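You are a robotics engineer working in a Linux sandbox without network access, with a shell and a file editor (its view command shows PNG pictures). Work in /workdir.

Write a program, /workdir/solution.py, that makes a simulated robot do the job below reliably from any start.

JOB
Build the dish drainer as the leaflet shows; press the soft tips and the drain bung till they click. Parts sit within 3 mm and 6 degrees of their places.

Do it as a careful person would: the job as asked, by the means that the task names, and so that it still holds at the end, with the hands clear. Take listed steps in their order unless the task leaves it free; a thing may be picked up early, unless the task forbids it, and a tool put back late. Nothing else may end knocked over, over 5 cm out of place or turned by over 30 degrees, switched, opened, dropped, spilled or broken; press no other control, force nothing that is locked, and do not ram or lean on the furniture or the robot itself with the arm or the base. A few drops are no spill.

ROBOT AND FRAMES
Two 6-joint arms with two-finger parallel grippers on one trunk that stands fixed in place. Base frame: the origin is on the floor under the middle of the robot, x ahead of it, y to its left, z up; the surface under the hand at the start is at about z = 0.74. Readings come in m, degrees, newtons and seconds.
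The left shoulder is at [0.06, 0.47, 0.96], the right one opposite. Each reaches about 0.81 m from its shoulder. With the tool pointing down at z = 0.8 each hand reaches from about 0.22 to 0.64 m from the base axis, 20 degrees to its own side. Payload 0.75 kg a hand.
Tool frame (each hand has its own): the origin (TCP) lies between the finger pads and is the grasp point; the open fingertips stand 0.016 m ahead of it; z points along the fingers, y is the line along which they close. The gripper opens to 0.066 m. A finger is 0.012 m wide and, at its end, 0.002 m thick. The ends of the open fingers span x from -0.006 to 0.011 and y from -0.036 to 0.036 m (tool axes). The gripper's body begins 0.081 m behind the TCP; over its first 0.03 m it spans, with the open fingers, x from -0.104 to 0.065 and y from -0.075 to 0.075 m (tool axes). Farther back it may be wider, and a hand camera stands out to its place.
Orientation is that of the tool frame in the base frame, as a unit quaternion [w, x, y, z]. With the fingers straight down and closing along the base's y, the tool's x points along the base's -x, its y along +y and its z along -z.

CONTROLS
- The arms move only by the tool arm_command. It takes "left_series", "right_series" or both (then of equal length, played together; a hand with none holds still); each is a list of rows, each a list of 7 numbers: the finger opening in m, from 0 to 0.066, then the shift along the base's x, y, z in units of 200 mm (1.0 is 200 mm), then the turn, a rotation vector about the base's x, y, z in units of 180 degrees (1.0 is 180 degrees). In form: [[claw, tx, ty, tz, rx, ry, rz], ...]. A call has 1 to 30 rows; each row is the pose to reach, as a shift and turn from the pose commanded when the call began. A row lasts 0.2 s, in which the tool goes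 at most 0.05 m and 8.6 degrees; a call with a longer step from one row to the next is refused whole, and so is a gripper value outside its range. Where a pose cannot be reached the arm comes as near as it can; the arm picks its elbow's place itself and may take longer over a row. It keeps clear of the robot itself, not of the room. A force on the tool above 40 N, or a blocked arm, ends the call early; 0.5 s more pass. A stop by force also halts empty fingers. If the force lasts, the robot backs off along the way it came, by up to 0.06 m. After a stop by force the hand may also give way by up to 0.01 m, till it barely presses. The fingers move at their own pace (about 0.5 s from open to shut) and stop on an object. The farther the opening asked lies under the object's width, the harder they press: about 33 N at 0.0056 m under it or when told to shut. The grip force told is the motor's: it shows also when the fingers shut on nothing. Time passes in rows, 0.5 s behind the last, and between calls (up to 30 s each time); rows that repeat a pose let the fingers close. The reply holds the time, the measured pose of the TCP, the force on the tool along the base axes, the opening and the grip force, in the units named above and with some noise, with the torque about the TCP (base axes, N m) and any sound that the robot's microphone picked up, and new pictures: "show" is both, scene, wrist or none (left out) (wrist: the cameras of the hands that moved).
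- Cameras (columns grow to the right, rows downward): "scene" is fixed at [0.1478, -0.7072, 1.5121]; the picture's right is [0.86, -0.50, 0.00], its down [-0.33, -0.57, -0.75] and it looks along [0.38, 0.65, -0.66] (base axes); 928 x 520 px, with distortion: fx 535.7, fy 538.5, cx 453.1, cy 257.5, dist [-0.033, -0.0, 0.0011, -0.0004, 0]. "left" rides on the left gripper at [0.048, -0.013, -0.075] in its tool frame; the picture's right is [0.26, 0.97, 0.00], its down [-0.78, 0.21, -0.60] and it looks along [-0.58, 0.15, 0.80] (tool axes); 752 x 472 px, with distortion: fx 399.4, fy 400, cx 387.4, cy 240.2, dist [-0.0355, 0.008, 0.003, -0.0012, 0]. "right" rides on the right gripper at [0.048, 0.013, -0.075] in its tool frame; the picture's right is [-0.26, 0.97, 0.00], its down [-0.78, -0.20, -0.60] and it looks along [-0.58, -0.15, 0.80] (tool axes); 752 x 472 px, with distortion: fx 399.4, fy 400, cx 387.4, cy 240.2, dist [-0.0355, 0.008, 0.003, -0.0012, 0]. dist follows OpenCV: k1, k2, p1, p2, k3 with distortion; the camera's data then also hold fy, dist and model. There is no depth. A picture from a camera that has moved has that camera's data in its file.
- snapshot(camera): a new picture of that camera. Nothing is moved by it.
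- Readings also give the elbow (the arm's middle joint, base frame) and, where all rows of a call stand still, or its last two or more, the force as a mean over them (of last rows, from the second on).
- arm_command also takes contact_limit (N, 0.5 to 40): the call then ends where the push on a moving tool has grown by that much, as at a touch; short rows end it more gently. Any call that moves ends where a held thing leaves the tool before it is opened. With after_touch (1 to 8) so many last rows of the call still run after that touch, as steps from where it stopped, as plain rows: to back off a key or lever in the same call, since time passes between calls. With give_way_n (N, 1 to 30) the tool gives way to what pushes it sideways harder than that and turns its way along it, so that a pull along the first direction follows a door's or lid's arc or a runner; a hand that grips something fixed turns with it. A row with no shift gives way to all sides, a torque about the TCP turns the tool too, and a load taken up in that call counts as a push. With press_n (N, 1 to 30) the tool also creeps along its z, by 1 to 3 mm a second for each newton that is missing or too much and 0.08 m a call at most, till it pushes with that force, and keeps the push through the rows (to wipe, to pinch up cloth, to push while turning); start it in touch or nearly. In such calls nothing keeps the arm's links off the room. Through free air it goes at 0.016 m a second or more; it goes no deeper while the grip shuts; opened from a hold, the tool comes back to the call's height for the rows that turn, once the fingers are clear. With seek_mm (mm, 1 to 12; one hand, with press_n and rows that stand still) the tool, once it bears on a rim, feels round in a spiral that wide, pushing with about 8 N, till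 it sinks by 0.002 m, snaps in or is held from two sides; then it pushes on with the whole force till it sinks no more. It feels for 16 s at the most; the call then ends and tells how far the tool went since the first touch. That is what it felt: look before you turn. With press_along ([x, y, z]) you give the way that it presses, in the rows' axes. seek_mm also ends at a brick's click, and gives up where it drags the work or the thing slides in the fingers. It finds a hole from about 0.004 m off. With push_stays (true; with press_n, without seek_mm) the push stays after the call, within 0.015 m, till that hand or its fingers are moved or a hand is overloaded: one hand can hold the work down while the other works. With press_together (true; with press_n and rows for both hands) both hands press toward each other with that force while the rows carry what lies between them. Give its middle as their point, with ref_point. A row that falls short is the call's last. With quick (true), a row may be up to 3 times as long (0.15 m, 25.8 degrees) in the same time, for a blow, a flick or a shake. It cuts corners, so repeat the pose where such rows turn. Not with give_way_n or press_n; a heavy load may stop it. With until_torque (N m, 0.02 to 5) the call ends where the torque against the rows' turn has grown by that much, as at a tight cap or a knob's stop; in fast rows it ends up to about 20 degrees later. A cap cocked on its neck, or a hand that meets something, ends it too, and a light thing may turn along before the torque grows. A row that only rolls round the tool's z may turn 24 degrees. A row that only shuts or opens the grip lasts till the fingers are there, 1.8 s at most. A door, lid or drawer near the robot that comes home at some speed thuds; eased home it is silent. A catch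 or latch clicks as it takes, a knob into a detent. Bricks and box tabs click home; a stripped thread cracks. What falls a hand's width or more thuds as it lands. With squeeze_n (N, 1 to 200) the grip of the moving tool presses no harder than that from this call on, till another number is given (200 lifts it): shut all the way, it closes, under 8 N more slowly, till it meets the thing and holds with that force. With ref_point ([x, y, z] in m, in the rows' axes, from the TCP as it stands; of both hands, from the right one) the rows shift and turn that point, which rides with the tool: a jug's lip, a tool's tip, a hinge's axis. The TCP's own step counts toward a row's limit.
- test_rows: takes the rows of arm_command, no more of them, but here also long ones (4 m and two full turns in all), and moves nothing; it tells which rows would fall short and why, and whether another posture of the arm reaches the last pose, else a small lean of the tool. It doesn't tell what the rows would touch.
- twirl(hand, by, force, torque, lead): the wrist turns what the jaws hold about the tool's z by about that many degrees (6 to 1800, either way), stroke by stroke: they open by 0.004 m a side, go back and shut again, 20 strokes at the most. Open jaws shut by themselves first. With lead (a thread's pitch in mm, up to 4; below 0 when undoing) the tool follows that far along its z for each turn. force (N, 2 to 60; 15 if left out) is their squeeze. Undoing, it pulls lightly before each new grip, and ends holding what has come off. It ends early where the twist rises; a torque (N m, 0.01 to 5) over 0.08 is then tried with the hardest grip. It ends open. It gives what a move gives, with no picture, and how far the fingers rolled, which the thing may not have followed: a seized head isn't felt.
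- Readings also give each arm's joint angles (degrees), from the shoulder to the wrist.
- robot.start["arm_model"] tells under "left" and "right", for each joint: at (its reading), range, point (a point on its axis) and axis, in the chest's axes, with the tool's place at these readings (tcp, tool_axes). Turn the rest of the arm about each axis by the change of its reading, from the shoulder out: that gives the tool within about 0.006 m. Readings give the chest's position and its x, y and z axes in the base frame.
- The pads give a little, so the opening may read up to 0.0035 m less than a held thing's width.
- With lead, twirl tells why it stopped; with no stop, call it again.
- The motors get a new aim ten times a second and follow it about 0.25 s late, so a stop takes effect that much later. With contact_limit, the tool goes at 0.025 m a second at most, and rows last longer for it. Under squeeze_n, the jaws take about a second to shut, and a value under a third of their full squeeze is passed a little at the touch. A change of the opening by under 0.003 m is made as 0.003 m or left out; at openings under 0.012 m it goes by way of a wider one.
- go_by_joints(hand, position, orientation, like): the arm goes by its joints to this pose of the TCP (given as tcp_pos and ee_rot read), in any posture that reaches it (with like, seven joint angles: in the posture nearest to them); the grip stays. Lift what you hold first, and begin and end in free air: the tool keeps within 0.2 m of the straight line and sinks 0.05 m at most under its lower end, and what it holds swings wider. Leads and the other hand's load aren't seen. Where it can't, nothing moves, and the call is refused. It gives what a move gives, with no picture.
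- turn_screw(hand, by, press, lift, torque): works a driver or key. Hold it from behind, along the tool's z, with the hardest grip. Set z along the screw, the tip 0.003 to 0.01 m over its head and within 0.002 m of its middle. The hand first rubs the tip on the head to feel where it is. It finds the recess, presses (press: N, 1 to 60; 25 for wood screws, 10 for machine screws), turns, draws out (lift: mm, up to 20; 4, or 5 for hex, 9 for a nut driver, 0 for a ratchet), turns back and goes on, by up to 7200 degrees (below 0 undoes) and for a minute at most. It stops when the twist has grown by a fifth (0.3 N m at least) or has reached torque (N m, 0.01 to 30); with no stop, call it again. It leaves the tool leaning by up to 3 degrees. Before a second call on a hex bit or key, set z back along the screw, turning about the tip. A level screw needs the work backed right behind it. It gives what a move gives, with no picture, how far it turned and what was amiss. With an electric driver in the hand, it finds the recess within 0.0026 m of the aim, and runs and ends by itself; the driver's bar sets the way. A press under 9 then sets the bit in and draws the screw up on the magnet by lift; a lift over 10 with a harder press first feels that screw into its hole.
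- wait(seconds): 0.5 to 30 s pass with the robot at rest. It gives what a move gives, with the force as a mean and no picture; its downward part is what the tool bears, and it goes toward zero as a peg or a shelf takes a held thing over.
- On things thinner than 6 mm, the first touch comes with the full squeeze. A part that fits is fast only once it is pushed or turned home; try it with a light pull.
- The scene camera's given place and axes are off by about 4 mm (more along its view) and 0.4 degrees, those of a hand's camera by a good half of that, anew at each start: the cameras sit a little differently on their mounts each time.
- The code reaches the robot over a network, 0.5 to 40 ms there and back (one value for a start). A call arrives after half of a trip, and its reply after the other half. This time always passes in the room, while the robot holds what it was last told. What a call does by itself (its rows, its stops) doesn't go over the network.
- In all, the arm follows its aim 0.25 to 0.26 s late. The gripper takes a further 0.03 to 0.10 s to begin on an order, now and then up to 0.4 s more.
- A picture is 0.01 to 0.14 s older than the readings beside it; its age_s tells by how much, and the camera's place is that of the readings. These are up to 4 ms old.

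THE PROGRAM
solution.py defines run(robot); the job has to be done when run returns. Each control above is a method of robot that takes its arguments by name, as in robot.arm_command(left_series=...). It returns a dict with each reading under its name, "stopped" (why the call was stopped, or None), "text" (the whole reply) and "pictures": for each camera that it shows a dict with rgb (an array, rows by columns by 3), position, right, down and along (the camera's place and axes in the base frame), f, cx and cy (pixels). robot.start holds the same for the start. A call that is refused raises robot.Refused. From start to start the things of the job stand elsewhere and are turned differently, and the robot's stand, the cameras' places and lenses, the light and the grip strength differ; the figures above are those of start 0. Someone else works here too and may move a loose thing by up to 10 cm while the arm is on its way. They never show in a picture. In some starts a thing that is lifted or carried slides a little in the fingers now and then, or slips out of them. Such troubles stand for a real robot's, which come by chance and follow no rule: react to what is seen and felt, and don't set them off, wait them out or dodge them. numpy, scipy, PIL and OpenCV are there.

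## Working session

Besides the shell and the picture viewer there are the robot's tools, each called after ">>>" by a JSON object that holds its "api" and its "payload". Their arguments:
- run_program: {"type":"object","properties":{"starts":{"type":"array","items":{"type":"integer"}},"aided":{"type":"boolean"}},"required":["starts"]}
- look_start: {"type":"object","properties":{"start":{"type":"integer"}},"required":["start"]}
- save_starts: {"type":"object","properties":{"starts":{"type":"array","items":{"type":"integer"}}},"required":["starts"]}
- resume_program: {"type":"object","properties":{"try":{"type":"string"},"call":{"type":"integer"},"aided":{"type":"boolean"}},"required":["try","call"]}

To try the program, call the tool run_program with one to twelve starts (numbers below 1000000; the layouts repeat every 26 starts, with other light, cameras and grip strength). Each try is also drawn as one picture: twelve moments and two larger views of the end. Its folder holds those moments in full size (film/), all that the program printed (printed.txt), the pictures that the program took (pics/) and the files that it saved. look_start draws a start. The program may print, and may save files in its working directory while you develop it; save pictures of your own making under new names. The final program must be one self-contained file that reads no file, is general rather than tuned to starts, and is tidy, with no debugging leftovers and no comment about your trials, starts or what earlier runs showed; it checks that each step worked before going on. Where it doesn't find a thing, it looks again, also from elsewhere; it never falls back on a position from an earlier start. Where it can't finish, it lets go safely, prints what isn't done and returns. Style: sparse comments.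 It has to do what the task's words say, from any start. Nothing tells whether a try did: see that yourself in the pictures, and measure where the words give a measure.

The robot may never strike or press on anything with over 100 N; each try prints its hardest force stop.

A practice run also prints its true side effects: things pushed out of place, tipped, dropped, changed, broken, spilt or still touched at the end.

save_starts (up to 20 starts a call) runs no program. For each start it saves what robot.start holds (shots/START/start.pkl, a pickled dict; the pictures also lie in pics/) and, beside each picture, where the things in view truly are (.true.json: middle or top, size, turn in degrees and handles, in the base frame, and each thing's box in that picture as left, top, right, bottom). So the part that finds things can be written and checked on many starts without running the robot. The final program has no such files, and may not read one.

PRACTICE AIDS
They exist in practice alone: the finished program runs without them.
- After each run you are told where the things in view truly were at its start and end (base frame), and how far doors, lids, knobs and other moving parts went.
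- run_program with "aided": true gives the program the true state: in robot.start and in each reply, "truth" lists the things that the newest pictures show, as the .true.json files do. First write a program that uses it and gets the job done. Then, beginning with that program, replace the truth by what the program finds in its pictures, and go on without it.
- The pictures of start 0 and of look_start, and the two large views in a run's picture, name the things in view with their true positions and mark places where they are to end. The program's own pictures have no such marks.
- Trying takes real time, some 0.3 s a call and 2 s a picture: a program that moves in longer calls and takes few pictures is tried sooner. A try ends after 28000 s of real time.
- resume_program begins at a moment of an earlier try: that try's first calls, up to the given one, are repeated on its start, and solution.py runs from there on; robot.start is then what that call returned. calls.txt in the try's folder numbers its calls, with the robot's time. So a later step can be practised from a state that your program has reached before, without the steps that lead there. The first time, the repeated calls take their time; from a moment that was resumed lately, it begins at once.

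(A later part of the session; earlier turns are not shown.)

```bash
cd /workdir && cat src/f_room.py src/g_plan.py
```

```text
# ---------------------------------------------------------------- keeping clear of things

class Part:
    """A part, its pose T (None while it is lost), the poses where it may be found then, and the seat that it is built into."""

    def __init__(self, shape, T=None):
        self.shape, self.T, self.former, self.seat = shape, T, [], None
        self.info, self.sure = spread(.004, 10 * DEG), False

    def lose(self):
        self.former, self.T, self.sure = [self.T] + self.former[:1], None, False

    @property
    def middle(self):
        return moved(self.T, self.shape.middle)


class Room:
    def __init__(self, arms, kit, eye):
        self.arms, self.parts, self.fixed, self.wary = arms, [], fixtures(), True
        self.floors = np.array([corners((-.34, -.7, -.3), (.5, .7, 0)), corners(np.r_[BOARD_LOW, -.1], np.r_[BOARD_HIGH, BOARD]),
                                corners(np.r_[-TRAY_HALF, -.1], np.r_[TRAY_HALF, FLOOR])])
        robot = np.array([corners((-.3, -.7, 0), (.18, .7, .85)), corners((-.3, -.24, 0), (.13, .24, 2)), corners(eye - .06, eye + .06)])
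        self.walls = np.concatenate([[corners((.44, -1, 0), (1, 1, 2)), corners((-1, .62, 0), (1, 1, 2)), corners((-.34, -2, 0), (1, -.64, .16))],
                                     moved(inverse(kit), robot.reshape(-1, 3)).reshape(-1, 8, 3)])
        self.leaflet = corners((.18, -.34, 0), (.44, .34, .28))

    def other(self, arm):
        return self.arms[arm is self.arms[0]]

    def things(self, *without):
        """Balls of the parts, those in the hands included."""
        return np.vstack([np.zeros((0, 4))] + [carried(p.T, p.shape.solid) for p in self.parts if p.T is not None and p not in without])

    def clearance(self, arm, Q, opening, without=(), loaded=True, other=None, berth=.012):
        """How far the arm stays from everything at the joint angles Q, up to 30 mm.
        other gives the other arm's solids, if not those that it has now; it is given a further berth."""
        other = self.other(arm).solids() if other is None else other
        H, bones = arm.hand(Q), arm.bones(Q)
        solids, points = gripper(round(opening, 3))
        B = np.vstack([self.fixed, self.things(arm.held, *without), balls(skin(other[:-2], .025), berth)])
        middle = moved(H, EZ * -.08)
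        B = B[((B[:, :3] > middle.min(0) - .2) & (B[:, :3] < middle.max(0) + .2)).all(1)]
        least = np.full(len(Q), .03)
        for first in range(0, len(Q), 200):
            X = moved(inverse(H[first:first + 200]).astype(np.float32), B[:, :3])
            i, j = np.nonzero((X[..., 2] < .06) & (X[..., 2] > -.26) & (np.abs(X[..., 1]) < .12) & (np.abs(X[..., 0] + .025) < .135))
            np.minimum.at(least, first + i, gap(solids, X[i, j]) - B[j, 3])
        along = np.linspace(0, 1, 8)[:, None]
        own = [(bones[:, 1:2] + (bones[:, 2:] - bones[:, 1:2]) * along, np.full(8, LINK))]
        if arm.held and loaded:
            own.append((moved(H @ arm.grip, arm.held.shape.solid[:, :3]), arm.held.shape.solid[:, 3]))
        tree = cKDTree(np.vstack([B[:, :3], EZ * 9]))
        for P, r in own:
            d, j = tree.query(P, 3, distance_upper_bound=r.max() + .04)
            least = np.minimum(least, (d - np.r_[B[:, 3], 0, 0][j] - r[:, None]).min((1, 2)))
        fixed = np.concatenate([self.floors, self.walls, [self.leaflet]] + [[corners((-.34, -.62, 0), (.3, .62, .125))]] * self.wary)
        for P, r in own + [(moved(H, points), 0)]:
            least = np.minimum(least, (gap(fixed, P) - r).min(1))
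            if len(other):
                least = np.minimum(least, (gap(other, P) - r).min(1) - berth)
        return least

    def path(self, arm, goal, opening, margin=.014, **options):
        """Joint angles by way of which the arm gets to the goal, or None."""
        ends = np.array([arm.q, goal])
        spare = np.minimum(self.clearance(arm, ends, opening, **options) - .003, margin)
        tips = arm.hand(ends)[:, :3, 3]
        nodes = [ends, [arm.park]] + [ends + (arm.park - ends) * s for s in (.25, .5)]
        for up, back in ((.04, 0), (.09, 0), (.15, 0), (.03, .05), (.08, .08)):
            nodes.append(arm.solve(raised(backed(arm.hand(ends), back), up)))
        nodes = np.vstack(nodes)
        nodes = np.vstack([nodes, (nodes[:, None] + nodes[None, :2]).reshape(-1, 6) / 2 - np.array([0, .25, 0, 0, 0, 0])])
        nodes = nodes[(leeway(nodes) > 0) | (np.arange(len(nodes)) < 2)]
        nodes = nodes[(self.clearance(arm, nodes, opening, **options) > margin * .7) | (np.arange(len(nodes)) < 2)]
        length = rows_between(*np.broadcast_arrays(nodes[:, None], nodes[None])) + 3
        tried = set()
        while len(tried) < 150:
            before = dijkstra(length, indices=1, return_predecessors=True)[1]
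            way = [0]
            while way[-1] > 1 or len(way) == 1:
                way.append(before[way[-1]])
            if way[-1] < 0:
                break
            for a, b in zip(way, way[1:]):
                if (a, b) not in tried:
                    tried.add((a, b))
                    Q = np.linspace(nodes[a], nodes[b], int(np.abs(nodes[b] - nodes[a]) @ [.7, .6, .5, .2, .3, .13] / .016) + 3)
                    need = (spare + .25 * norm(arm.hand(Q)[:, None, :3, 3] - tips, axis=2)).min(1)
                    if (self.clearance(arm, Q, opening, **options) < np.minimum(need, margin)).any():
                        length[a, b] = length[b, a] = 0
                        break
            else:
                return list(nodes[way[1:]])
        return None


# ---------------------------------------------------------------- choosing grasps

LEAD, SHORT, LIFT, CHANGE, SQUEEZE = .045, .03, .042, 2., 40
NOBODY = np.zeros((0, 8, 3))


class Seat:
    """Where one of the parts goes, how deep it goes in, by how many degrees it can lean there and whether it clicks.
    With a base, the place rides on the part in that seat."""

    def __init__(self, name, parts, place, depth, lean, clicks=False, base=None):
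        self.name, self.parts, self.place, self.depth, self.clicks, self.base = name, parts, place, depth, clicks, base
        self.info = spread([.0012, .0012, .0006], np.array([lean, lean, 4]) * DEG)

    @property
    def part(self):
        return next((part for part in self.parts if part.seat is self), None)

    @property
    def T(self):
        return (self.base.part.T if self.base.part else self.base.T) @ pose(self.place) if self.base else pose(self.place)

    def home(self, part):
        return min(self.T @ part.shape.spins, key=lambda T: norm(T - part.T))

    def steady(self, part):
        """Draws what is known of the part's pose toward what the seat allows."""
        part.info = part.info + self.info
        part.T = nudged(part.T, np.linalg.solve(part.info, self.info @ offset(self.home(part), part.T)))


def strain(Q):
    return 4 * DEG / (leeway(Q) + 2 * DEG) + .06 * (np.abs(Q[..., 3]) + np.abs(Q[..., 5]))


class Plan:
    """Ways to get a part into a seat, by setting it down or passing it on where one grasp will not do."""

    def __init__(self, room, part, seat=None):
        self.room, self.part, self.seat, self.shape, self.lays = room, part, seat, part.shape, None
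        self.ahead = seat and {arm: self.table(arm, seat.T[None], seat.depth + .02)[0][0] for arm in room.arms}

    def rate(self, arm, H, widths, lift, lead=LEAD, without=(), held=False):
        """The cost of handling the part with the hand at the poses H. A grasp that is yet to be made needs some room to spare."""
        widths, cost = np.broadcast_to(widths, H.shape[:-2]), np.full(H.shape[:-2], np.inf)
        spare, bend = (-.001, -DEG) if held else (.0012, .5 * DEG)
        tips = H[..., 2, 3] + .015 * H[..., 2, 2] - (widths + PLAY) / 2 * np.abs(H[..., 2, 1])
        at = np.nonzero((H[..., 2, 2] < .3) & (tips > ground(H[..., :3, 3]) - .002))
        Q = arm.solve(np.stack([H[at], backed(H[at], lead), raised(H[at], lift)]))
        good = (leeway(Q) > bend).all(0) & (np.abs(Q[1:] - Q[0]) < .7).all((0, 2))
        for width in np.unique(widths[at][good]):
            own, least = np.nonzero(good & (widths[at] == width))[0], .03
            for stage, more in zip(Q, (0, .001, .001)):
                if len(own):
                    least = np.minimum(least, self.room.clearance(arm, stage[own], min(width + PLAY, WIDE), [self.part, *without], False, NOBODY) - more)
                    own, least = own[least > spare], least[least > spare]
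            cost[tuple(a[own] for a in at)] = .003 / (np.maximum(least, 0) + .001) - 2000 * np.minimum(least, 0) + strain(Q[:, own]).max(0)
        return cost

    def table(self, arm, poses, lift, held=False):
        """For each pose of the part and each grasp, or the one that it is held with: the cost of handling it there, and the best spin."""
        shape = self.shape
        grasps, widths, costs = (inverse(arm.grip)[None], np.array([arm.grip_width]), 0) if held else (shape.grasps, shape.widths, shape.costs)
        cost = self.rate(arm, poses[:, None, None] @ (shape.spins[None] @ grasps[:, None]), widths[:, None], lift, held=held)
        return cost.min(2) + costs, cost.argmin(2)

    def free_spots(self):
        x, y = grid(np.arange(-.25, -.13, .015), np.arange(-.4, .4, .02))
        B = np.vstack([self.room.fixed, self.room.things(self.part)])
        room = np.minimum(cKDTree(B[:, :2]).query(np.c_[x, y])[0], BOARD_LOW[0] - x + .015) - self.shape.size
        middle = np.mean([arm.base[1, 3] for arm in self.room.arms])
        best = {np.argmin(np.abs(y - middle - side) + np.abs(x + .19) + 6 * np.maximum(.06 - room, 0)) for side in (0, -.17, .17)}
        return np.c_[x, y, 0 * x][[i for i in best if room[i] > .02]]

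    def widen(self):
        """Allows for one more change of grasp."""
        shape, arms = self.shape, self.room.arms
        if shape.lays:
            if self.lays is None:
                turned = np.concatenate([shape.yaws(rest, 20 * DEG) for rest in shape.rests[:shape.lays]])
                self.lays = shape.set_down((pose(self.free_spots())[:, None] @ turned).reshape(-1, 4, 4))
                self.at_lays = {arm: self.table(arm, self.lays, LIFT)[0] for arm in arms}
            self.from_lays = np.min([(self.at_lays[arm] + self.ahead[arm]).min(1) for arm in arms], 0) + CHANGE + .3 * (self.lays[:, 2, 2] < .9)
            further = {arm: (self.at_lays[arm] + self.from_lays[:, None]).min(0, initial=np.inf) for arm in arms}
        else:
            P = shape.grasps[:, :3, 3] + shape.grasps[:, :3, 2] * .008
            apart = norm(P[:, None] - P[None], axis=2)
            crowding = np.where(apart > .029, .03 / np.maximum(apart, .01), np.inf)
            further = {arm: (crowding + self.ahead[self.room.other(arm)]).min(1) + CHANGE for arm in arms}
        self.before, self.ahead = self.ahead, {arm: np.minimum(self.ahead[arm], further[arm]) for arm in arms}

    def pick(self):
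        """The arm, grasp and width with which to take the part, or None."""
        shape, arms = self.shape, self.room.arms
        tables = [self.table(arm, self.part.T[None], LIFT) for arm in arms]
        here, spins = np.array([t[0][0] for t in tables]), np.array([t[1][0] for t in tables])
        total = here + [self.ahead[arm] for arm in arms]
        for changes in range(2):
            if total.min() < 4.5 + 3.5 * changes:
                break
            self.widen()
            hoped = here + [self.ahead[arm] for arm in arms]
            if shape.lays:
                total = hoped
            for a, k in zip(*np.unravel_index(hoped.argsort(None)[:14], hoped.shape)):
                if hoped[a, k] < total.min():
                    total[a, k] = min(total[a, k], here[a, k] + self.passing(arms[a], inverse(shape.grasps[k]), shape.widths[k])[0] - .5)
        a, k = np.unravel_index(total.argmin(), total.shape)
        self.cost = total[a, k]
        return (arms[a], shape.spins[spins[a, k]] @ shape.grasps[k], shape.widths[k]) if total[a, k] < np.inf else None

    def fetch(self, without=()):
        """A makeshift grasp with which to move the part to a free spot: the arm, grasp, width and the part's new pose, or None."""
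        shape, T, options = self.shape, self.part.T, []
        self.cost = np.inf
        if not len(shape.pinches):
            return None
        bearing, tilt, roll = grid(np.arange(-100, 101, 10) * DEG, np.arange(5, 80, 7) * DEG, np.arange(0, 360, 7.5) * DEG)
        R = rot_z(bearing) @ rot_y(np.pi - tilt) @ rot_z(roll)
        closing = R[..., 1] @ T[:3, :3]
        skew = angle(closing[:, None], shape.flats).min(1) if len(shape.flats) else np.abs(R[:, 2, 1]) / 2
        R, closing, skew = (a[skew < 15 * DEG] for a in (R, closing, skew))
        widths = np.minimum(np.ceil(np.ptp(closing @ shape.hull.T, axis=1) / .004 - .2) * .004, .052)
        reach, k = grid(np.arange(4), np.arange(len(shape.pinches)))
        depth, up = np.array([(.0095, 0), (.013, 0), (.013, .003), (.015, .003)])[reach].T
        H = pose((moved(T, shape.pinches)[k] + np.outer(up, EZ))[:, None] - R[..., 0] * .003 - R[..., 2] * depth[:, None, None], R)
        extra = 6 * skew + 20 * widths + (.5 * reach ** 1.5 + .5 * k / len(shape.pinches))[:, None]
        for arm in (arm for arm in self.room.arms if not arm.held):
            cost = self.rate(arm, H, widths, LIFT, SHORT, without) + extra
            options += [(cost[i, j], arm, inverse(T) @ H[i, j], widths[j]) for i, j in zip(*np.nonzero(cost < np.inf))]
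        spots = self.free_spots()
        for cost, arm, grasp, width in sorted(options, key=lambda option: option[0])[:400]:
            if shape.fits(grasp, min(width + PLAY, WIDE), .0015):
                place = self.place_for(arm, grasp, width, spots)
                if place is not None:
                    self.cost = cost
                    return arm, grasp, width, place
        return None

    def place_for(self, arm, grasp, width, spots, rests=None):
        """A pose at one of the spots in which this grasp can set the part down, or None. Without rests it stays tilted as it is."""
        rests = [pose(-self.part.middle) @ self.part.T] if rests is None else rests
        turned = (pose(R=rot_z(np.arange(0, 360, 15) * DEG))[:, None] @ rests).reshape(-1, 4, 4)
        poses = self.shape.set_down((pose(spots)[:, None] @ turned).reshape(-1, 4, 4))
        for height in (0, .004, .012) if arm.held else (0,):
            cost = self.rate(arm, raised(poses, height) @ grasp, width, LIFT, SHORT, held=bool(arm.held))
            if (cost < np.inf).any():
                return raised(poses[cost.argmin()], height)
        return None

    def onward(self, arm):
        """What to do with the part in this hand: ('seat', pose), ('lay', pose), ('pass', how) or None."""
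        cost, spin = self.table(arm, self.seat.T[None], self.seat.depth + .02, True)
        best = cost[0, 0], ('seat', self.seat.T @ self.shape.spins[spin[0, 0]])
        for changes in range(2):
            if best[0] < 3.5 + 3.5 * changes:
                break
            self.widen()
            if self.shape.lays and not len(self.lays):
                break
            if self.shape.lays:
                cost, spin = self.table(arm, self.lays, LIFT, True)
                i = (cost[:, 0] + self.from_lays).argmin()
                other = cost[i, 0] + self.from_lays[i], ('lay', self.lays[i] @ self.shape.spins[spin[i, 0]])
            else:
                other = self.passing(arm, arm.grip, arm.grip_width)
            best = min(best, other, key=lambda option: option[0])
        self.cost = best[0]
        return best[1] if best[0] < np.inf else None

    def passing(self, giver, grip, width, after=None):
        """Cost of a handover, with the giver's joint angles and the taker's grasp and width. after: what each grasp costs the taker later."""
        room, shape, taker = self.room, self.shape, self.room.other(giver)
        after = self.before[taker] if after is None else after
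        k, s = grid(np.nonzero((after < np.inf) & (shape.widths == shape.widths[0]))[0], np.arange(0, len(shape.spins), 1 + len(shape.spins) // 20))
        G = shape.spins[s] @ shape.grasps[k]
        meeting = grip @ G
        (giving, given), (taking, taken) = gripper(width + PLAY), gripper(shape.widths[0] + PLAY)
        clear = np.minimum(gap(giving, moved(meeting, taken)).min(1), gap(taking, moved(inverse(meeting), given)).min(1))
        cost = after[k] + CHANGE + np.where(clear > .005, .01 / np.maximum(clear, .001), np.inf)
        middle = np.mean([arm.base[:3, 3] for arm in room.arms], 0)
        bearing, tilt, roll = grid(np.arange(-120, 121, 20) * DEG, np.arange(0, 106, 15) * DEG, np.arange(0, 360, 20) * DEG)
        places = middle + np.c_[tuple(grid((.32, .42), (-.08, 0, .08), (.03,)))]
        H = pose(places[:, None], rot_z(bearing) @ rot_y(np.pi - tilt) @ rot_z(roll)).reshape(-1, 4, 4)
        H = H[(leeway(giver.solve(np.stack([H, backed(H, LEAD)]))) > 4 * DEG).all(0)]
        own, options = giver.solve(H), []
        for i in np.argsort(cost)[:min(16, (cost < np.inf).sum())]:
            Q = taker.solve(np.stack([H @ meeting[i], backed(H @ meeting[i], LEAD + .01)]))
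            total = np.where((leeway(Q) > 4 * DEG).all(0), cost[i] + np.abs(strain(Q)).max(0) + strain(own), np.inf)
            options += [(total[j], i, own[j], Q[:, j]) for j in np.argsort(total)[:3] if total[j] < np.inf]
        for total, i, q, Q in sorted(options, key=lambda option: option[0])[:20]:
            if room.clearance(giver, q[None], width + PLAY, other=NOBODY)[0] > .02 and \
                    room.clearance(taker, Q, shape.widths[0] + PLAY, [self.part], other=giver.solids(q, width), berth=0).min() > .005:
                return total, ('pass', (q, G[i], shape.widths[0]))
        return np.inf, None
```

```bash
cd /workdir && cat src/h_look.py; cat rg.sh; ./rg.sh 020_start108 0 90 | head -70
```

```text
# ---------------------------------------------------------------- looking

def tinted(pic, shape, P):
    """Whether the picture shows the part's colour at these points."""
    kind, least = shape.tint
    layer = pic.layer(kind)
    return pic.sample(layer, pic.project(P)[None])[0] > np.median(layer[::8, ::8]) + least


def hints(pics, shape, count):
    """Places where the pictures show the part's colour and nothing known, the likeliest first."""
    cell = min(shape.core / 2, .005)
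    xs, ys = np.arange(1.5 * shape.size - .345, .3, cell), np.arange(shape.size - .6, .6 - shape.size, cell)
    P = np.c_[tuple(grid(xs, ys, [0]))]
    P[:, 2] = ground(P) + 1.6 * shape.core
    votes, looks = np.zeros(len(P)), np.full(len(P), .4)
    for pic in pics:
        bare = np.nonzero(pic.open_at(pic.project(P), np.where(pic.local(P)[:, 2] > .05, 8, 0)))[0]
        for piece in np.array_split(bare, len(bare) // 30000 + 1) if len(bare) else []:
            votes[piece] += tinted(pic, shape, P[piece])
        looks[bare] += 1
    score = cv2.GaussianBlur((votes / looks).reshape(len(xs), -1), (0, 0), .6 * shape.core / cell).ravel()
    out = []
    while len(out) < count and score.max() > .2:
        out.append(P[score.argmax()])
        score[norm(P - out[-1], axis=1) < shape.size + shape.core] = 0
    return out


def nearest_pictures(pics, place, count):
    return sorted((pic for pic in pics if pic.shows(place + np.outer([0, .01], EZ), 8).any()), key=lambda pic: norm(pic.eye - place))[:count]


def examine(pics, shape, place, radius):
    """Fits of the part as it may rest near this place, the best first."""
    step = max(.002, radius / 8)
    turning = np.clip(2.2 * step / shape.size, 10 * DEG, 30 * DEG)
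    prior = spread([.01, .01, .002], np.array([7, 7, 20]) * DEG)
    fits = []
    for rest in shape.rests:
        starts = search(pics, shape, pose(place) @ shape.yaws(rest, turning), disc(radius, step), 3)
        fits += [Fit(pics, shape.edges, T, prior) for T in starts]
        if shape.core > .01 and max(fit.share for fit in fits) < .7 and rest is shape.rests[0]:
            tipped = np.concatenate([pose(place, turn(o * a * DEG)) @ shape.yaws(rest, 15 * DEG) for o in SIDES for a in (10, 20)])
            fits += [Fit(pics, shape.edges, T, spread(.01, 7 * DEG)) for T in search(pics, shape, tipped, disc(radius, step), 5)]
        if shape.core > .01 and max(fit.share for fit in fits) > .7:
            break
    return sorted(fits, key=lambda fit: fit.missed - fit.support)


def refit(pics, shape, T, prior, shifts, turns=(np.zeros(3),), pivot=None, enough=.72):
    """Fits a part that should be at T; where that fits badly, these shifts and turns are searched as well."""
    fit = Fit(pics, shape.edges, T, prior)
    if fit.share < enough:
        pivot = moved(T, shape.middle) if pivot is None else pivot
        poses = [pose(pivot, turn(v)) @ pose(-pivot) @ T for v in turns]
        for start in search(pics, shape, poses, shifts, 3, False):
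            other = Fit(pics, shape.edges, start, prior)
            if other.support - other.missed > fit.support - fit.missed + .15 * (fit.support + fit.missed):
                fit = other
    return fit


class Scout:
    """Moves the arms about, takes pictures and keeps track of where things are."""

    def __init__(self, robot):
        self.robot, self.pictures = robot, []
        self.arms = [Arm(robot, 'left'), Arm(robot, 'right')]
        scene = Picture(robot.start['pictures']['scene'])
        self.kit = find_kit(scene)
        if self.kit is None:
            self.settle_in(pose((.5, 0, TABLE)))
            scene = Picture(robot.snapshot(camera='scene')['pictures']['scene'])
            self.kit = find_kit(scene)
        if self.kit is None:
            raise Trouble('the tray is not to be seen')
        self.settle_in(self.kit)

    def settle_in(self, kit):
        self.room = Room(self.arms, kit, np.array(self.robot.start['pictures']['scene']['position']))
        for arm in self.arms:
            arm.place(kit)
            arm.fit_fingers(Picture(self.robot.start['pictures'][arm.name]))
        self.stand_aside()

    def stand_aside(self):
        for arm in self.arms:
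            if norm(arm.q - arm.aside) > .1:
                self.travel(arm, arm.aside)

    def travel(self, arm, q, berth=.012, **options):
        room, other = self.room, self.room.other(arm)
        if not arm.synced:
            arm.sync()
        opening = arm.width if arm.held else arm.opening
        if not other.held and q is not arm.park and room.clearance(arm, q[None], opening)[0] < \
                min(.014, room.clearance(arm, q[None], opening, other=NOBODY)[0]):
            self.travel(other, other.park)
        path, pace = room.path(arm, q, opening, berth=berth), 1.
        if path is None and not other.held and q is not arm.park and norm(other.q - other.park) > .2:
            self.travel(other, other.park)
            path = room.path(arm, q, opening, berth=berth)
        if path is None:
            path, pace = room.path(arm, q, opening, .005, berth=0), .5
        if path is None:
            raise Trouble(f'the {arm.name} arm finds no free way')
        note('  travel', arm.name, len(path), pace, q / DEG)  #D
        return arm.follow(path, pace, **options)

    def keep(self, pic):
        pic.hands = {arm: arm.hand() for arm in self.arms}
        for old in self.pictures[:-2]:
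            old.layers.clear()
        self.pictures = self.pictures[-13:] + [pic]
        record(self, pic)  #D
        return pic

    def overview(self):
        """A picture of the fixed camera, placed by the tray."""
        self.stand_aside()
        pic = Picture(self.robot.snapshot(camera='scene')['pictures']['scene']).seen_from(self.kit)
        pic.cover(np.concatenate([arm.solids() for arm in self.arms]))
        pic.hide(self.room.things())
        pic.T = fit_camera(pic, kit_edges(pic.eye), spread(.004, .3 * DEG), (6, 4, 3, 2)).T
        return self.keep(pic)

    def look(self, arm, q=None, opening=None):
        """Takes a picture with this arm's camera, at the joint angles q if given, and learns from it where the camera is."""
        if q is None:
            reply = arm.send([arm.aim], show='wrist') if opening in (None, arm.opening) else arm.open(opening, show='wrist')
        elif arm.held or arm.opening == WIDE:
            reply = self.travel(arm, q, show='wrist')
        else:
            self.travel(arm, q)
            reply = arm.open(WIDE, show='wrist')
        other = self.room.other(arm)
        other.read(reply)
        pic = Picture(reply['pictures'][arm.name])
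        if len(arm.sightings) < 5 and arm.width > .06:
            arm.fit_fingers(pic)
        pic.T, J = arm.camera(arm.q)
        pic.cover(np.concatenate([arm.solids()[:4], other.solids(), [self.room.leaflet]]))
        pic.hide(self.room.things())
        cov = 2 * J @ arm.cov @ J.T + np.linalg.inv(spread(.0004, .07 * DEG))
        E, prior = kit_edges(pic.eye), np.linalg.inv(cov)
        doubt = pic.f[0] * np.sqrt(np.trace(cov[3:, 3:]) / 3 + np.trace(cov[:3, :3]) / 3 / .25 ** 2)
        starts = [None]
        if doubt > 2.5:
            rolls = np.arange(-4, 5) * 1.5 * DEG if doubt > 10 else [0.]
            starts += [pic.T @ pose(R=turn([d[1] / 430, -d[0] / 430, 0]) @ rot_z(-roll))
                       for d, roll in search_picture(pic, E[pic.shows(E[:, :3])], int(min(66, 3.5 * doubt + 6)), rolls, 3)]
        fit = max((fit_camera(pic, E, prior, (7, 5, 3, 2) if doubt > 2.5 else (5, 3, 2), T) for T in starts), key=lambda fit: fit.support)
        note('  look', arm.name, 'doubt %.1f share %.2f support %.0f' % (doubt, fit.share, fit.support), offset(fit.T, pic.T) * UNITS)  #D
        if fit.share > .45 and fit.support > (20 if doubt < 5 else 60):
            arm.sightings.append((arm.q, fit.T, fit.info))
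            arm.calibrate()
            pic.T = arm.camera(arm.q)[0]
        return self.keep(pic)

    def viewpoint(self, arm, P, distance, pitch, unlike=(), without=(), other=None):
        """Joint angles from which the camera sees the points P well, from about this far and this steeply, and
        not along the directions in unlike."""
        room, middle = self.room, P.mean(0)
        other = room.other(arm).solids() if other is None else other
        bearing, steep, far = grid(np.arange(0, 360, 15) * DEG, np.array([15, 27, 40, 55, 70, 85]) * DEG, (1, 1.25, 1.6, 2.1))
        rays = np.c_[np.cos(steep) * np.cos(bearing), np.cos(steep) * np.sin(bearing), -np.sin(steep)]
        eyes = middle - rays * (distance * far)[:, None]
        R = axes(rays, np.cross(EZ, rays))[:, None] @ rot_z(np.arange(0, 360, 20) * DEG) @ rot_x(-.2)
        Q = arm.solve(pose(eyes[:, None], R) @ inverse(arm.mount))
        cost = np.where(leeway(Q) > 3 * DEG, np.abs(strain(Q)) + .15 * norm(Q - arm.q, axis=2), np.inf)
        own = 1.5 * np.log(far) + np.abs(steep - pitch * DEG) + sum(1.7 * np.abs(rays @ unit(way)) ** 2.5 for way in unlike)
        usable = np.nonzero(cost.min(1) < np.inf)[0]
        B, screens = np.vstack([room.fixed, room.things(*without)]), np.concatenate([other, [room.leaflet]])
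        for point in P:
            D, sight = B[:, :3] - point, eyes[usable] - point
            near = norm(D, axis=1) > B[:, 3] + .001
            along = unit(sight) @ D[near].T
            behind = ((along > 0) & (along * along > (D[near] ** 2).sum(1) - B[near, 3] ** 2)).any(1)
            own[usable] += 4 / len(P) * (behind | (struck(screens, point, sight, .001) < 1))
        cost += own[:, None]
        order = np.argsort(cost, None)[:min(900, (cost < np.inf).sum())]
        for piece in np.array_split(Q.reshape(-1, 6)[order], 15):
            clear = room.clearance(arm, piece, arm.width if arm.held else WIDE, other=other) > .016 if len(piece) else []
            if any(clear):
                return piece[np.argmax(clear)]
        return None

    def calibrate(self, arm):
        """Views of the tray from several sides show the arm's errors."""
        for bearing, tilt, roll in ((-45, 0, 0), (-10, 15, 40), (-80, 20, -50), (-50, 35, 70), (-45, 20, 0), (-20, 10, -30), (-60, 10, 20)):
            R = rot_z(bearing * arm.side * DEG) @ rot_y(np.pi - tilt * DEG) @ rot_z(roll * arm.side * DEG)
            sights = arm.mount[:3, 3] + np.outer(np.arange(.36 if not arm.sightings else .28, .46, .02), arm.mount[:3, :3] @ unit([0, -.15, 1]))
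            Q = arm.solve(pose(EZ * FLOOR - sights @ R.T, R))
            Q = Q[leeway(Q) > 0]
            Q = Q[self.room.clearance(arm, Q, WIDE, other=NOBODY) > .015] if len(Q) else Q
            if len(arm.sightings) < 4 and len(Q):
                self.look(arm, Q[0])
        if len(arm.sightings) < 3:
            raise Trouble(f'the {arm.name} camera cannot make out the tray')

    def sweep(self, arm, places, pitch=75, unlike=()):
        """Pictures from high up of these places."""
        pics = []
        for x, y in places:
            q = self.viewpoint(arm, np.array([[x, y, .02]]), .34, pitch, unlike, other=NOBODY)
            if q is not None:
                pics.append(self.look(arm, q))
        return pics

    def screen(self, pics, *without):
        B = np.vstack([self.room.fixed, self.room.things(*without)])
        for pic in pics:
            pic.hide(B)
        return pics

    def spot(self, part, pics):
        """Looks for a part in these pictures: where it was before, then by its colour or else round about."""
        shape, found = part.shape, []
        self.screen(pics, part)
        for T in part.former:
            seen = nearest_pictures(pics, moved(T, shape.middle), 3)
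            fit = Fit(seen, shape.edges, T, spread(.006, 8 * DEG))
            found += [fit] if fit.share > .6 and fit.support > 300 * shape.size else []
        near = [moved(T, shape.middle) + d for T in part.former[:1] for d in sorted(disc(.101, .05), key=norm)]
        for place in [] if found else hints(pics, shape, 5) if shape.tint else near:
            seen = nearest_pictures(pics, place, 3)
            fits = examine(seen, shape, place, max(.7 * shape.size, .008)) if seen else []
            fit = fits[0] if fits else None
            note('  spot', shape.name, place * 1e3, len(seen), fit and (moved(fit.T, shape.middle) * 1e3, fit.T[:3, 2], '%.2f %.0f' % (fit.share, fit.support)))  #D
            if fit and fit.share > .4 and fit.support > 300 * shape.size * (.4 if len(seen) < 2 else 1):
                found.append(fit)
                if fit.share > .6:
                    break
        if found:
            fit = max(found, key=lambda fit: fit.share)
            part.T, part.info, part.sure = fit.T, softened(np.linalg.inv(fit.cov), spread(.002, 5 * DEG)), False
        note('found', shape.name, None if part.T is None else (part.middle * 1e3, part.T[:3, 2]))  #D
        return bool(found)

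    def find(self, part, start=0):
        """Searches for a lost part in ever wider rounds, with the hands high up."""
        near = moved(part.former[0], part.shape.middle) if part.former else np.zeros(3)
        for arm in self.arms:
            if norm(arm.q - arm.park) > .1:
                self.travel(arm, arm.park)
        pics, self.room.wary = [], True
        try:
            for stage in range(start, 3):
                arm = self.watcher(near)
                if stage == 0:
                    pics += self.sweep(arm, [near[:2]], 85)
                    pics += self.sweep(arm, [near[:2]], 50, [pic.eye - near for pic in pics])
                else:
                    pics = pics[-4:] + [self.overview()]
                    for arm in [arm] if stage == 1 else [arm for arm in self.arms if not arm.held]:
                        places = near[:2] + SIDES[:, :2] * .1 if stage == 1 else np.c_[tuple(grid((-.24, .12), (.05, .27, .5)))] * [1, arm.side]
                        pics += self.sweep(arm, places, 60)
                        self.travel(arm, arm.park)
                if self.spot(part, pics):
                    return True
            return False
        finally:
            self.room.wary = False

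    def absent(self, part, pic):
        """Whether this picture shows that the part is not where it should be."""
        if norm(part.middle - pic.eye) > .4 or not pic.open_at(pic.project(part.middle), np.array(.016), 15):
            return False
        fit = refit(self.screen([pic], part), part.shape, part.T, spread(.003, 6 * DEG), disc(.006, .002), enough=.25)
        if fit.share < .4 and fit.missed > 3: note('  absent?', part.shape.name, '%.2f %.1f' % (fit.share, fit.missed))  #D
        return fit.share < .25 and fit.missed > 300 * part.shape.size + 2

    def watcher(self, place):
        """The free arm that is nearest to a place."""
        return min((arm for arm in self.arms if not arm.held), key=lambda arm: norm(arm.base[:2, 3] - place[:2]))

    def inspect(self, part):
        """Close views from different sides, till it is clear how the part lies."""
        shape, arm, pics = part.shape, self.watcher(part.middle), []
        for _ in range(4):
            P = moved(part.T, shape.solid[::len(shape.solid) // 6 + 1, :3])
            q = self.viewpoint(arm, P, .14 + 1.3 * shape.size, 55, [pic.eye - part.middle for pic in pics], [part], NOBODY)
            if q is None:
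                break
            pics.append(self.look(arm, q))
            if len(pics) < 2:
                continue
            fits = examine(self.screen(pics, part), shape, part.middle, .008 + .1 * shape.size)
            fits.insert(0, Fit(pics, shape.edges, part.T, spread(.01, 10 * DEG)))
            fit = max(fits, key=lambda fit: fit.support - fit.missed)
            rival = max([f.share for f in fits if angle(f.T[:3, 2], fit.T[:3, 2]) > .6], default=0)
            ribs = shape.ribs(pics, fit.T) if shape.name == 'teal cup' else 1
            note('  inspect', shape.name, moved(fit.T, shape.middle) * 1e3, fit.T[:3, 2], 'share %.2f rival %.2f' % (fit.share, rival), ribs)  #D
            part.T, part.info = fit.T @ pose(R=rot_z(np.pi / 2 * (ribs < 0))), softened(np.linalg.inv(fit.cov), spread(.0006, .7 * DEG))
            part.sure = fit.share > .45 and not self.absent(part, pics[-1])
            if not part.sure:
                break
            if fit.share > rival + .1 and abs(ribs) > .3:
                break
        return part.sure

    def confirm(self, part, pics):
        """Refines a part's pose by these pictures; False if they show that it is not there."""
        part.info = softened(part.info, spread(.0007, 1 * DEG))
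        if part.seat:
            part.seat.steady(part)
        fit = refit(self.screen(pics, part), part.shape, part.T, part.info, disc(.002 if part.seat else .008, .0015))
        note('  confirm', part.shape.name, 'share %.2f support %.0f' % (fit.share, fit.support), offset(fit.T, part.T) * UNITS)  #D
        if fit.share > .45:
            part.T, part.info = fit.T, softened(fit.info + part.info, spread(.0003, .3 * DEG))
        return fit.share > .45 or fit.missed < 6

    def measure(self, arm, pics):
        """The fit of the part in this hand, in the hand's frame."""
        shape = arm.held.shape.squeezed(arm.grip[1, :3], arm.width)
        own = [pic.seen_from(pic.hands[arm]) for pic in self.screen(pics, arm.held)]
        for far, step, turning in ((.014, .002, np.arange(-40, 41, 5)), (.03, .003, np.arange(-180, 180, 8))):
            fit = refit(own, shape, arm.grip, arm.grip_info, disc(far, step)[:, [0, 2, 1]], np.outer(turning * DEG, EY), EZ * .008)
            if fit.share > .45 or len(pics) < 2:
                break
        note('  measure', shape.name, len(pics), 'share %.2f support %.0f' % (fit.share, fit.support), offset(fit.T, arm.grip) * UNITS, np.sqrt(np.diag(fit.cov))[:3] * 1e3)  #D
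        return fit
#!/bin/bash
# rg.sh run from to [drop]
awk -v a=$2 -v b=$3 '$1>=a && $1<=b' /workdir/runs/$1/log.txt | grep -vE "${4:-travel|  look|settle}" | sed -E 's/  +/ /g; s/\[ /[/g' | cut -c1-${W:-170}
23 67| spot teal cup [189.3 -383.8 44. ] 3 (array([166.63, -372.17, 55.24]), array([0.01, -0. , 1. ]), '0.63 209')
23 67| found teal cup (array([166.63, -372.17, 55.24]), array([0.01, -0. , 1. ]))
23 67| spot tip [-113.16 -281.44 21.6 ] 3 (array([-115.25, -281. , 20.76]), array([-0.01, 0.01, 1. ]), '0.97 55')
23 67| found tip (array([-115.25, -281. , 20.76]), array([-0.01, 0.01, 1. ]))
23 67| spot tip [-140.16 -323.44 9.6 ] 3 (array([-142.12, -323.37, 9.71]), array([-0.94, 0.35, 0. ]), '0.98 46')
23 67| found tip (array([-142.12, -323.37, 9.71]), array([-0.94, 0.35, 0. ]))
23 67| spot tip [-134.16 -212.44 9.6 ] 3 (array([-133.89, -213.88, 9.29]), array([-0.01, 0.01, 1. ]), '1.00 47')
23 67| found tip (array([-133.89, -213.88, 9.29]), array([-0.01, 0.01, 1. ]))
23 67| spot tip [36.84 -188.44 21.6 ] 3 (array([37.97, -189.18, 22.25]), array([0.01, -0.02, 1. ]), '1.00 39')
23 67| found tip (array([37.97, -189.18, 22.25]), array([0.01, -0.02, 1. ]))
23 67| spot bung [70.37 413.92 9.6 ] 3 (array([71.36, 416.42, 9.85]), array([0.18, -0.98, 0.01]), '0.92 45')
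23 67| found bung (array([71.36, 416.42, 9.85]), array([0.18, -0.98, 0.01]))
23 67| spot white cup [204.3 -253.8 32. ] 3 (array([234.35, -247.8 , 43.57]), array([0., -0., 1.]), '0.85 257')
23 67| found white cup (array([234.35, -247.8 , 43.57]), array([0., -0., 1.]))
23 67| ===== the drain bung
25 80| inspect bung [77.31 412.56 12.95] [-0. 0. -1.] share 0.00 rival 0.01 1
29 98| spot bung [16.37 470.92 9.6 ] 1 (array([14.13, 475.63, 8.08]), array([0.55, -0.84, -0.02]), '0.99 18')
29 98| found bung (array([14.13, 475.63, 8.08]), array([0.55, -0.84, -0.02]))
31 105| inspect bung [14.14 475.25 10.09] [0.54 -0.84 0. ] share 0.92 rival 0.29 1
31 105| PICK bung left 3.5 [-7.69 55.82 62.35 18.45 80.7 46.31] [-0.91 0. -0.42] [-8.25 0. 26.66]
31 105| TROUBLE the left arm finds no free way
33 108| ===== the drain bung
33 108| PICK bung left 3.5 [-7.69 55.82 62.35 18.45 80.7 46.31] [-0.91 0. -0.42] [-8.25 0. 26.66]
33 108| TROUBLE the left arm finds no free way
35 111| ===== the drain bung
35 111| PICK bung left 3.5 [-7.69 55.82 62.35 18.45 80.7 46.31] [-0.91 0. -0.42] [-8.25 0. 26.66]
35 111| TROUBLE the left arm finds no free way
37 114| ===== the drain bung
37 114| PICK bung left 3.5 [-7.69 55.82 62.35 18.45 80.7 46.31] [-0.91 0. -0.42] [-8.25 0. 26.66]
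37 114| TROUBLE the left arm finds no free way
39 117| ===== the drain bung
39 117| PICK bung left 3.5 [-7.69 55.82 62.35 18.45 80.7 46.31] [-0.91 0. -0.42] [-8.25 0. 26.66]
39 117| TROUBLE the left arm finds no free way
41 120| ===== the drain bung
41 120| PICK bung left 3.5 [-7.69 55.82 62.35 18.45 80.7 46.31] [-0.91 0. -0.42] [-8.25 0. 26.66]
41 120| TROUBLE the left arm finds no free way
43 122| ===== the drain bung
43 122| PICK bung left 3.5 [-7.69 55.82 62.35 18.45 80.7 46.31] [-0.91 0. -0.42] [-8.25 0. 26.66]
43 122| TROUBLE the left arm finds no free way
45 125| ===== peg 2
45 125| PICK peg right 1.5 [47.68 44.39 88.7 -72.81 64.81 131.02] [-0.91 0. -0.42] [-4.4 2.54 91.68]
47 130| confirm peg share 0.93 support 74 [-0.05 -0.04 0.41 0.09 0.05 0. ]
51 136| grasp peg right width 8.5 [0.57 1.02 -0. 0.04 -0.06 0.1 ]
53 139| NEXT seat 1.0
57 149| measure peg 2 share 0.85 support 80 [1.25 0.54 0.27 -0.26 0.21 0.44] [0.16 0.25 0.26]
63 156| sink step 3.0 force 0.9 height 26.6 [0.87 1.4 ] 0.0085
64 157| sink step 3.0 force 2.6 height 19.4 [0.51 -0.91] 0.0085
65 158| sink step 3.0 force 1.6 height 13.4 [0.25 0.05] 0.0085
66 160| sink step 4.8 force 0.9 height 11.0 [0.36 1.22] 0.0085
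67 161| sink step 5.5 force 1.8 height 5.8 [0.39 0.76] 0.0085
68 162| sink step 4.7 force 2.2 height -0.1 [0.07 0.9 ] 0.0085
71 164| measure peg 2 share 0.77 support 54 [0.08 -0.04 -0.1 0.02 0.2 -0.03] [0.23 0.3 0.41]
71 164| bottomed True [-0.06 0.68 0.2 ]
77 171| check peg 2 share 0.83 support 115 [-0.24 -0.25 -0.11 -0.23 0.33 -0. ] [0.36 0.36 0.06]
77 171| ===== peg 3
77 171| PICK peg right 0.9 [38.11 33.69 95.73 -54.61 49.22 112.58] [-0.71 0. -0.71] [-2.45 1.41 93.07]
79 175| confirm peg share 0.95 support 84 [0.46 -0.28 0.3 0.1 0.05 -0. ]
84 182| grasp peg right width 8.5 [0.15 0.12 0.65 0.03 0.2 -0.35]
86 185| NEXT seat 0.5
89 196| measure peg 2 share 1.00 support 108 [1.51 0.45 -1.4 -0.22 0.49 0.24] [0.18 0.21 0.12]
```

```bash
cd /workdir && cat rs.py dev.py | head -120; grep -n "def \|^class " src/e_shape.py src/b_cam.py | head -80; ./rg.sh 020_start108 1 33 xxx | tail -22
```

```text
from dev import *
def restore(run,k=-1,n=None):
    S=list(stream(f'runs/{run}/states.pkl')); st=S[k] if n is None else [s for s in S if s['n']==n][0]
    class Rb: pass
    rb=Rb(); rb.start=next(stream(f'runs/{run}/replies.pkl'))[2]; A=[Arm(rb,h) for h in('left','right')]
    R=Room(A,st['kit'],np.array(rb.start['pictures']['scene']['position'])); R.wary=False; R.leaflet=st['leaflet']
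    R.parts=[Part(BYNAME[n],T) for n,T,s in st['parts']]
    for p,(n,T,s) in zip(R.parts,st['parts']): p.seat=s
    for a,d in zip(A,st['arms']): a.__dict__.update(d); a.held=None if d['held'] is None else R.parts[d['held']]
    return R
if __name__=='__main__':
    R=restore('014_start112'); d=R.parts[10]; teal=R.parts[11]
    cs=Seat('c',[teal],CUP_SEATS['teal'],.011,1); teal.seat=cs
    pl=Plan(R,d,Seat('d',[d],EZ*.003,.082,1,base=cs))
    print([(a.name,(v<np.inf).sum(),v.min()) for a,v in pl.ahead.items()])
    print([(a.name,(pl.table(a,d.T[None],LIFT)[0]<np.inf).sum()) for a in R.arms])
    print(pl.pick(),pl.cost)
import os
os.environ['OMP_NUM_THREADS']=os.environ['OPENBLAS_NUM_THREADS']='1'
import pickle,glob,json,sys,time
def load(*fs,g=None):
    for f in fs: exec(compile(open(f).read(),f,'exec'),g if g is not None else globals())
load(*sorted(glob.glob('/workdir/src/[a-w]_*.py')))
cv2.setNumThreads(1)
np.set_printoptions(precision=2,suppress=True,linewidth=190)
def bgr(pic,gain=1.3,sc=1): return cv2.resize(cv2.convertScaleAbs(pic.rgb[:,:,::-1],alpha=gain),None,fx=sc,fy=sc,interpolation=cv2.INTER_CUBIC)
def draw(pic,E,im=None,gain=1.3,sc=1,col=None):
    if im is None: im=bgr(pic,gain,sc)
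    if len(E)==0: return im
    uv,n,w=in_picture(pic,E); f,_,g,_=match(pic,E,3)
    for a,b,k in zip(uv,f,g):
        c=col or ((0,255,0) if k>0 and norm(a-b)<1.2 else (0,0,255))
        cv2.circle(im,tuple(np.round(((a+.5)*sc-.5)*16).astype(int)),10,c,-1,cv2.LINE_AA,4)
    return im
def crop(im,pic,P,r,sc=1):
    u,v=np.round((pic.project(P)+.5)*sc).astype(int); r=int(r*sc); u=int(np.clip(u,0,im.shape[1])); v=int(np.clip(v,0,im.shape[0]))
    return np.pad(im,((r,r),(r,r),(0,0)))[v:v+2*r,u:u+2*r].copy()
def sheet(ims,cols,name='v/a.png',sc=1):
    ims=[cv2.resize(i,None,fx=sc,fy=sc,interpolation=cv2.INTER_AREA) if sc!=1 else i for i in ims]
    H=max(i.shape[0] for i in ims);W=max(i.shape[1] for i in ims)
    ims=[np.pad(i,((0,H-i.shape[0]),(0,W-i.shape[1]),(0,0))) for i in ims]
    while len(ims)%cols: ims.append(ims[0]*0)
    cv2.imwrite('/workdir/'+name,np.vstack([np.hstack(ims[i:i+cols]) for i in range(0,len(ims),cols)]))
def label(im,t,s=.5): im=np.ascontiguousarray(im); cv2.putText(im,str(t),(3,14),0,s,(0,0,255),1,cv2.LINE_AA); return im
def start(s): return pickle.load(open(f'/workdir/shots/{s}/start.pkl','rb'))
def kit_true(s): s%=26; return pose([.528+.05*(s in(14,18)),.003+.05*(s in(6,18,23)),.74])
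def pics(run):
    out=[]
    for d in pickle.load(open(f'/workdir/runs/{run}/pics.pkl','rb')):
        p=Picture(d['data']); p.T=d['T']; p.__dict__.update({k:v for k,v in d.items() if k not in('data','w')}); p.widths=d['w']; out.append(p)
    return out
def stream(f):
    with open(f,'rb') as h:
        while True:
            try: yield pickle.load(h)
            except Exception: return
def dump(run,only=None):
    """pictures of a run by call number"""
    run=run if '/' in run else '/workdir/runs/'+run; out={}
    files=sorted((f for f in glob.glob(run+'/pics/*.png') if not os.path.basename(f).startswith('000')),key=lambda f:int(os.path.basename(f).split('_')[0])); k=0
    for d in stream(run+'/dump.pkl'):
        j=k
        while j<len(files) and not(files[j].endswith(d['name']+'.png') and np.allclose(json.load(open(files[j][:-3]+'json'))['position'],d['data']['position'],atol=2e-4)): j+=1
        if j==len(files): print('no picture',d['n'],d['name']); continue
        f=[files[j]]; k=j+1
        if only is not None and d['n'] not in only: continue
        p=Picture(dict(d['data'],rgb=cv2.imread(f[0])[:,:,::-1].copy())); p.T=d['T']; p.__dict__.update({k:v for k,v in d.items() if k not in('data',)})
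        S=d['solids']
        p.cover(np.concatenate([S['left'][:4] if d['name']=='left' else S['left'],S['right'][:4] if d['name']=='right' else S['right'],[d['leaflet']] if d['name']!='scene' or d['leaflet'][:,2].max()>.281 else S['left'][:1]]))
        out[d['n']]=p
    return out
SH=dict(tip=Tip(),bung=Bung(),peg=Peg(),hoop=Hoop(),teal=Cup(True),white=Cup(False),div=Divider())
BYNAME={s.name:s for s in SH.values()}
def overlay(V,shape,T,r=50,sc=3,gain=1.4,size=None):
    c=moved(T,shape.middle); out=[]
    for p in V:
        rr=size and shape.size*1.25*p.f[0]/p.local(c)[2]; s=size/2/rr if size else sc
        out.append(crop(draw(p,seen_edges(p,shape.edges,T),gain=gain,sc=s),p,c,rr or r,s))
    return out
def near(V,shape,T,n=4):
    c=moved(T,shape.middle); W=[p for p in V if p.shows(moved(T,shape.hull)).mean()>.85]
    return sorted(W,key=lambda p:norm(p.eye-c))[:n]
def things(s):
    out=json.load(open(glob.glob(f'/workdir/shots/{s%26}/pics/*scene*.true.json')[0]))['things']; K=inverse(kit_true(s))
    for t in out: t['c']=moved(K,t['centre'])
    return out
src/e_shape.py:10:def leaning(degrees):
src/e_shape.py:15:class Shape:
src/e_shape.py:21:    def __init__(self, middle, solid, hull, spins, rests):
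src/e_shape.py:28:    def fits(self, grasp, opening, margin):
src/e_shape.py:33:    def add_grasp(self, point, pointing, closing, depth, width, cost=0.):
src/e_shape.py:41:    def squeezed(self, closing, width):
src/e_shape.py:45:    def yaws(self, rest, step):
src/e_shape.py:50:    def set_down(self, T):
src/e_shape.py:56:class Turned(Shape):
src/e_shape.py:59:    def __init__(self, outline, layer, solid, rests):
src/e_shape.py:64:    def add_stubby_grasps(self, high, low):
src/e_shape.py:70:    def contains(self, P):
src/e_shape.py:74:    def edges(self, eye):
src/e_shape.py:95:class Tip(Turned):
src/e_shape.py:98:    def __init__(self):
src/e_shape.py:103:    def edges(self, eye):
src/e_shape.py:111:    def squeezed(self, closing, width):
src/e_shape.py:117:class Bung(Turned):
src/e_shape.py:120:    def __init__(self):
src/e_shape.py:127:class Peg(Turned):
src/e_shape.py:130:    def __init__(self):
src/e_shape.py:138:    def edges(self, eye):
src/e_shape.py:149:class Hoop(Shape):
src/e_shape.py:152:    def __init__(self):
src/e_shape.py:168:    def edges(self, eye):
src/e_shape.py:176:class Cup(Shape):
src/e_shape.py:180:    def __init__(self, ribbed):
src/e_shape.py:195:    def edges(self, eye):
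src/e_shape.py:216:    def ribs(self, pics, T):
src/e_shape.py:232:class Divider(Shape):
src/e_shape.py:236:    def __init__(self):
src/e_shape.py:248:    def edges(self, eye):
src/e_shape.py:257:class Leaflet:
src/e_shape.py:264:    def __init__(self):
src/e_shape.py:273:    def edges(self, eye):
src/e_shape.py:277:def search(pics, shape, poses, shifts, keep, resting=True, count=70):
src/e_shape.py:310:def find_leaflet(pics):
src/b_cam.py:10:class Picture:
src/b_cam.py:13:    def __init__(self, data):
src/b_cam.py:24:    def eye(self):
src/b_cam.py:27:    def layer(self, kind):
src/b_cam.py:42:    def lens(self, X):
src/b_cam.py:53:    def local(self, P):
src/b_cam.py:56:    def project(self, P):
src/b_cam.py:59:    def ray(self, uv):
src/b_cam.py:64:    def on_plane(self, uv, z):
src/b_cam.py:68:    def open_at(self, uv, depth, border=3):
src/b_cam.py:73:    def shows(self, P, border=3):
src/b_cam.py:77:    def sample(self, image, uv):
src/b_cam.py:83:    def cover(self, solids):
src/b_cam.py:90:    def hide(self, B):
src/b_cam.py:101:    def seen_from(self, T):
src/b_cam.py:111:def edges(P, T, O, kind, sign, weight, length):
src/b_cam.py:119:def line(a, b, outward, kind, sign, weight=1., step=.004):
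src/b_cam.py:125:def rings(C, r, kind, sign, weight=1., n=16):
src/b_cam.py:132:def rod(P, T, r, eye, kind, sign, weight, length):
src/b_cam.py:142:def facing(E, eye):
src/b_cam.py:147:def placed(E, T):
src/b_cam.py:154:def in_picture(pic, E):
src/b_cam.py:164:def match(pic, E, reach, floor=.012):
src/b_cam.py:188:def seen_edges(pic, shape, T):
src/b_cam.py:193:class Fit:
src/b_cam.py:196:    def __init__(self, pics, shape, guess, prior, reaches=(8, 5, 3, 2), start=None, floor=.012):
src/b_cam.py:223:def fit_camera(pic, E, prior, reaches, start=None, floor=.012):
src/b_cam.py:232:def slopes(pic, kind, blur=1.6):
src/b_cam.py:245:def thinned(w, count):
src/b_cam.py:250:def search_picture(pic, E, span, rolls=(0.,), keep=1, step=3):
23 67| travel left 1 1.0 [1.8 37.35 85.45 -19.95 50.9 19.9 ]
24 74| look left doubt 1.7 share 0.77 support 29 [-0.75 0.16 -0.88 -0.05 0.05 -0.06]
24 74| travel left 1 1.0 [6.67 53.21 56.93 -26.44 74.33 -148.6 ]
25 80| look left doubt 1.6 share 0.91 support 70 [-0.11 0.67 -0.44 -0.02 0.03 -0.02]
25 80| inspect bung [77.31 412.56 12.95] [-0. 0. -1.] share 0.00 rival 0.01 1
25 80| travel left 2 0.5 [5. -25. 115. 0. 80. 0.]
27 91| travel left 1 1.0 [4.16 24.33 70.37 -24.88 75.07 -83.26]
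28 95| look left doubt 1.5 share 0.77 support 58 [-0.1 -0.02 -0.2 -0. -0. -0.02]
28 95| travel left 1 1.0 [-35.27 29.03 77.41 27.35 73.52 -94.29]
29 98| look left doubt 1.3 share 0.95 support 56 [-0.11 -0.23 -0.01 -0.06 -0.08 -0.02]
29 98| spot bung [16.37 470.92 9.6 ] 1 (array([14.13, 475.63, 8.08]), array([0.55, -0.84, -0.02]), '0.99 18')
29 98| found bung (array([14.13, 475.63, 8.08]), array([0.55, -0.84, -0.02]))
29 98| travel left 2 1.0 [-6.55 32.15 93.87 13.21 49.31 -81.17]
30 101| look left doubt 1.3 share 0.00 support 0 [0. 0. 0. -0. -0. -0.]
30 101| travel left 1 1.0 [9.23 46.38 68.11 -15.94 74.49 -151.75]
31 105| look left doubt 1.4 share 0.83 support 33 [0.01 0.36 0.01 -0. -0.01 -0.02]
31 105| inspect bung [14.14 475.25 10.09] [0.54 -0.84 0. ] share 0.92 rival 0.29 1
31 105| PICK bung left 3.5 [-7.69 55.82 62.35 18.45 80.7 46.31] [-0.91 0. -0.42] [-8.25 0. 26.66]
31 105| TROUBLE the left arm finds no free way
33 108| ===== the drain bung
33 108| PICK bung left 3.5 [-7.69 55.82 62.35 18.45 80.7 46.31] [-0.91 0. -0.42] [-8.25 0. 26.66]
33 108| TROUBLE the left arm finds no free way
```

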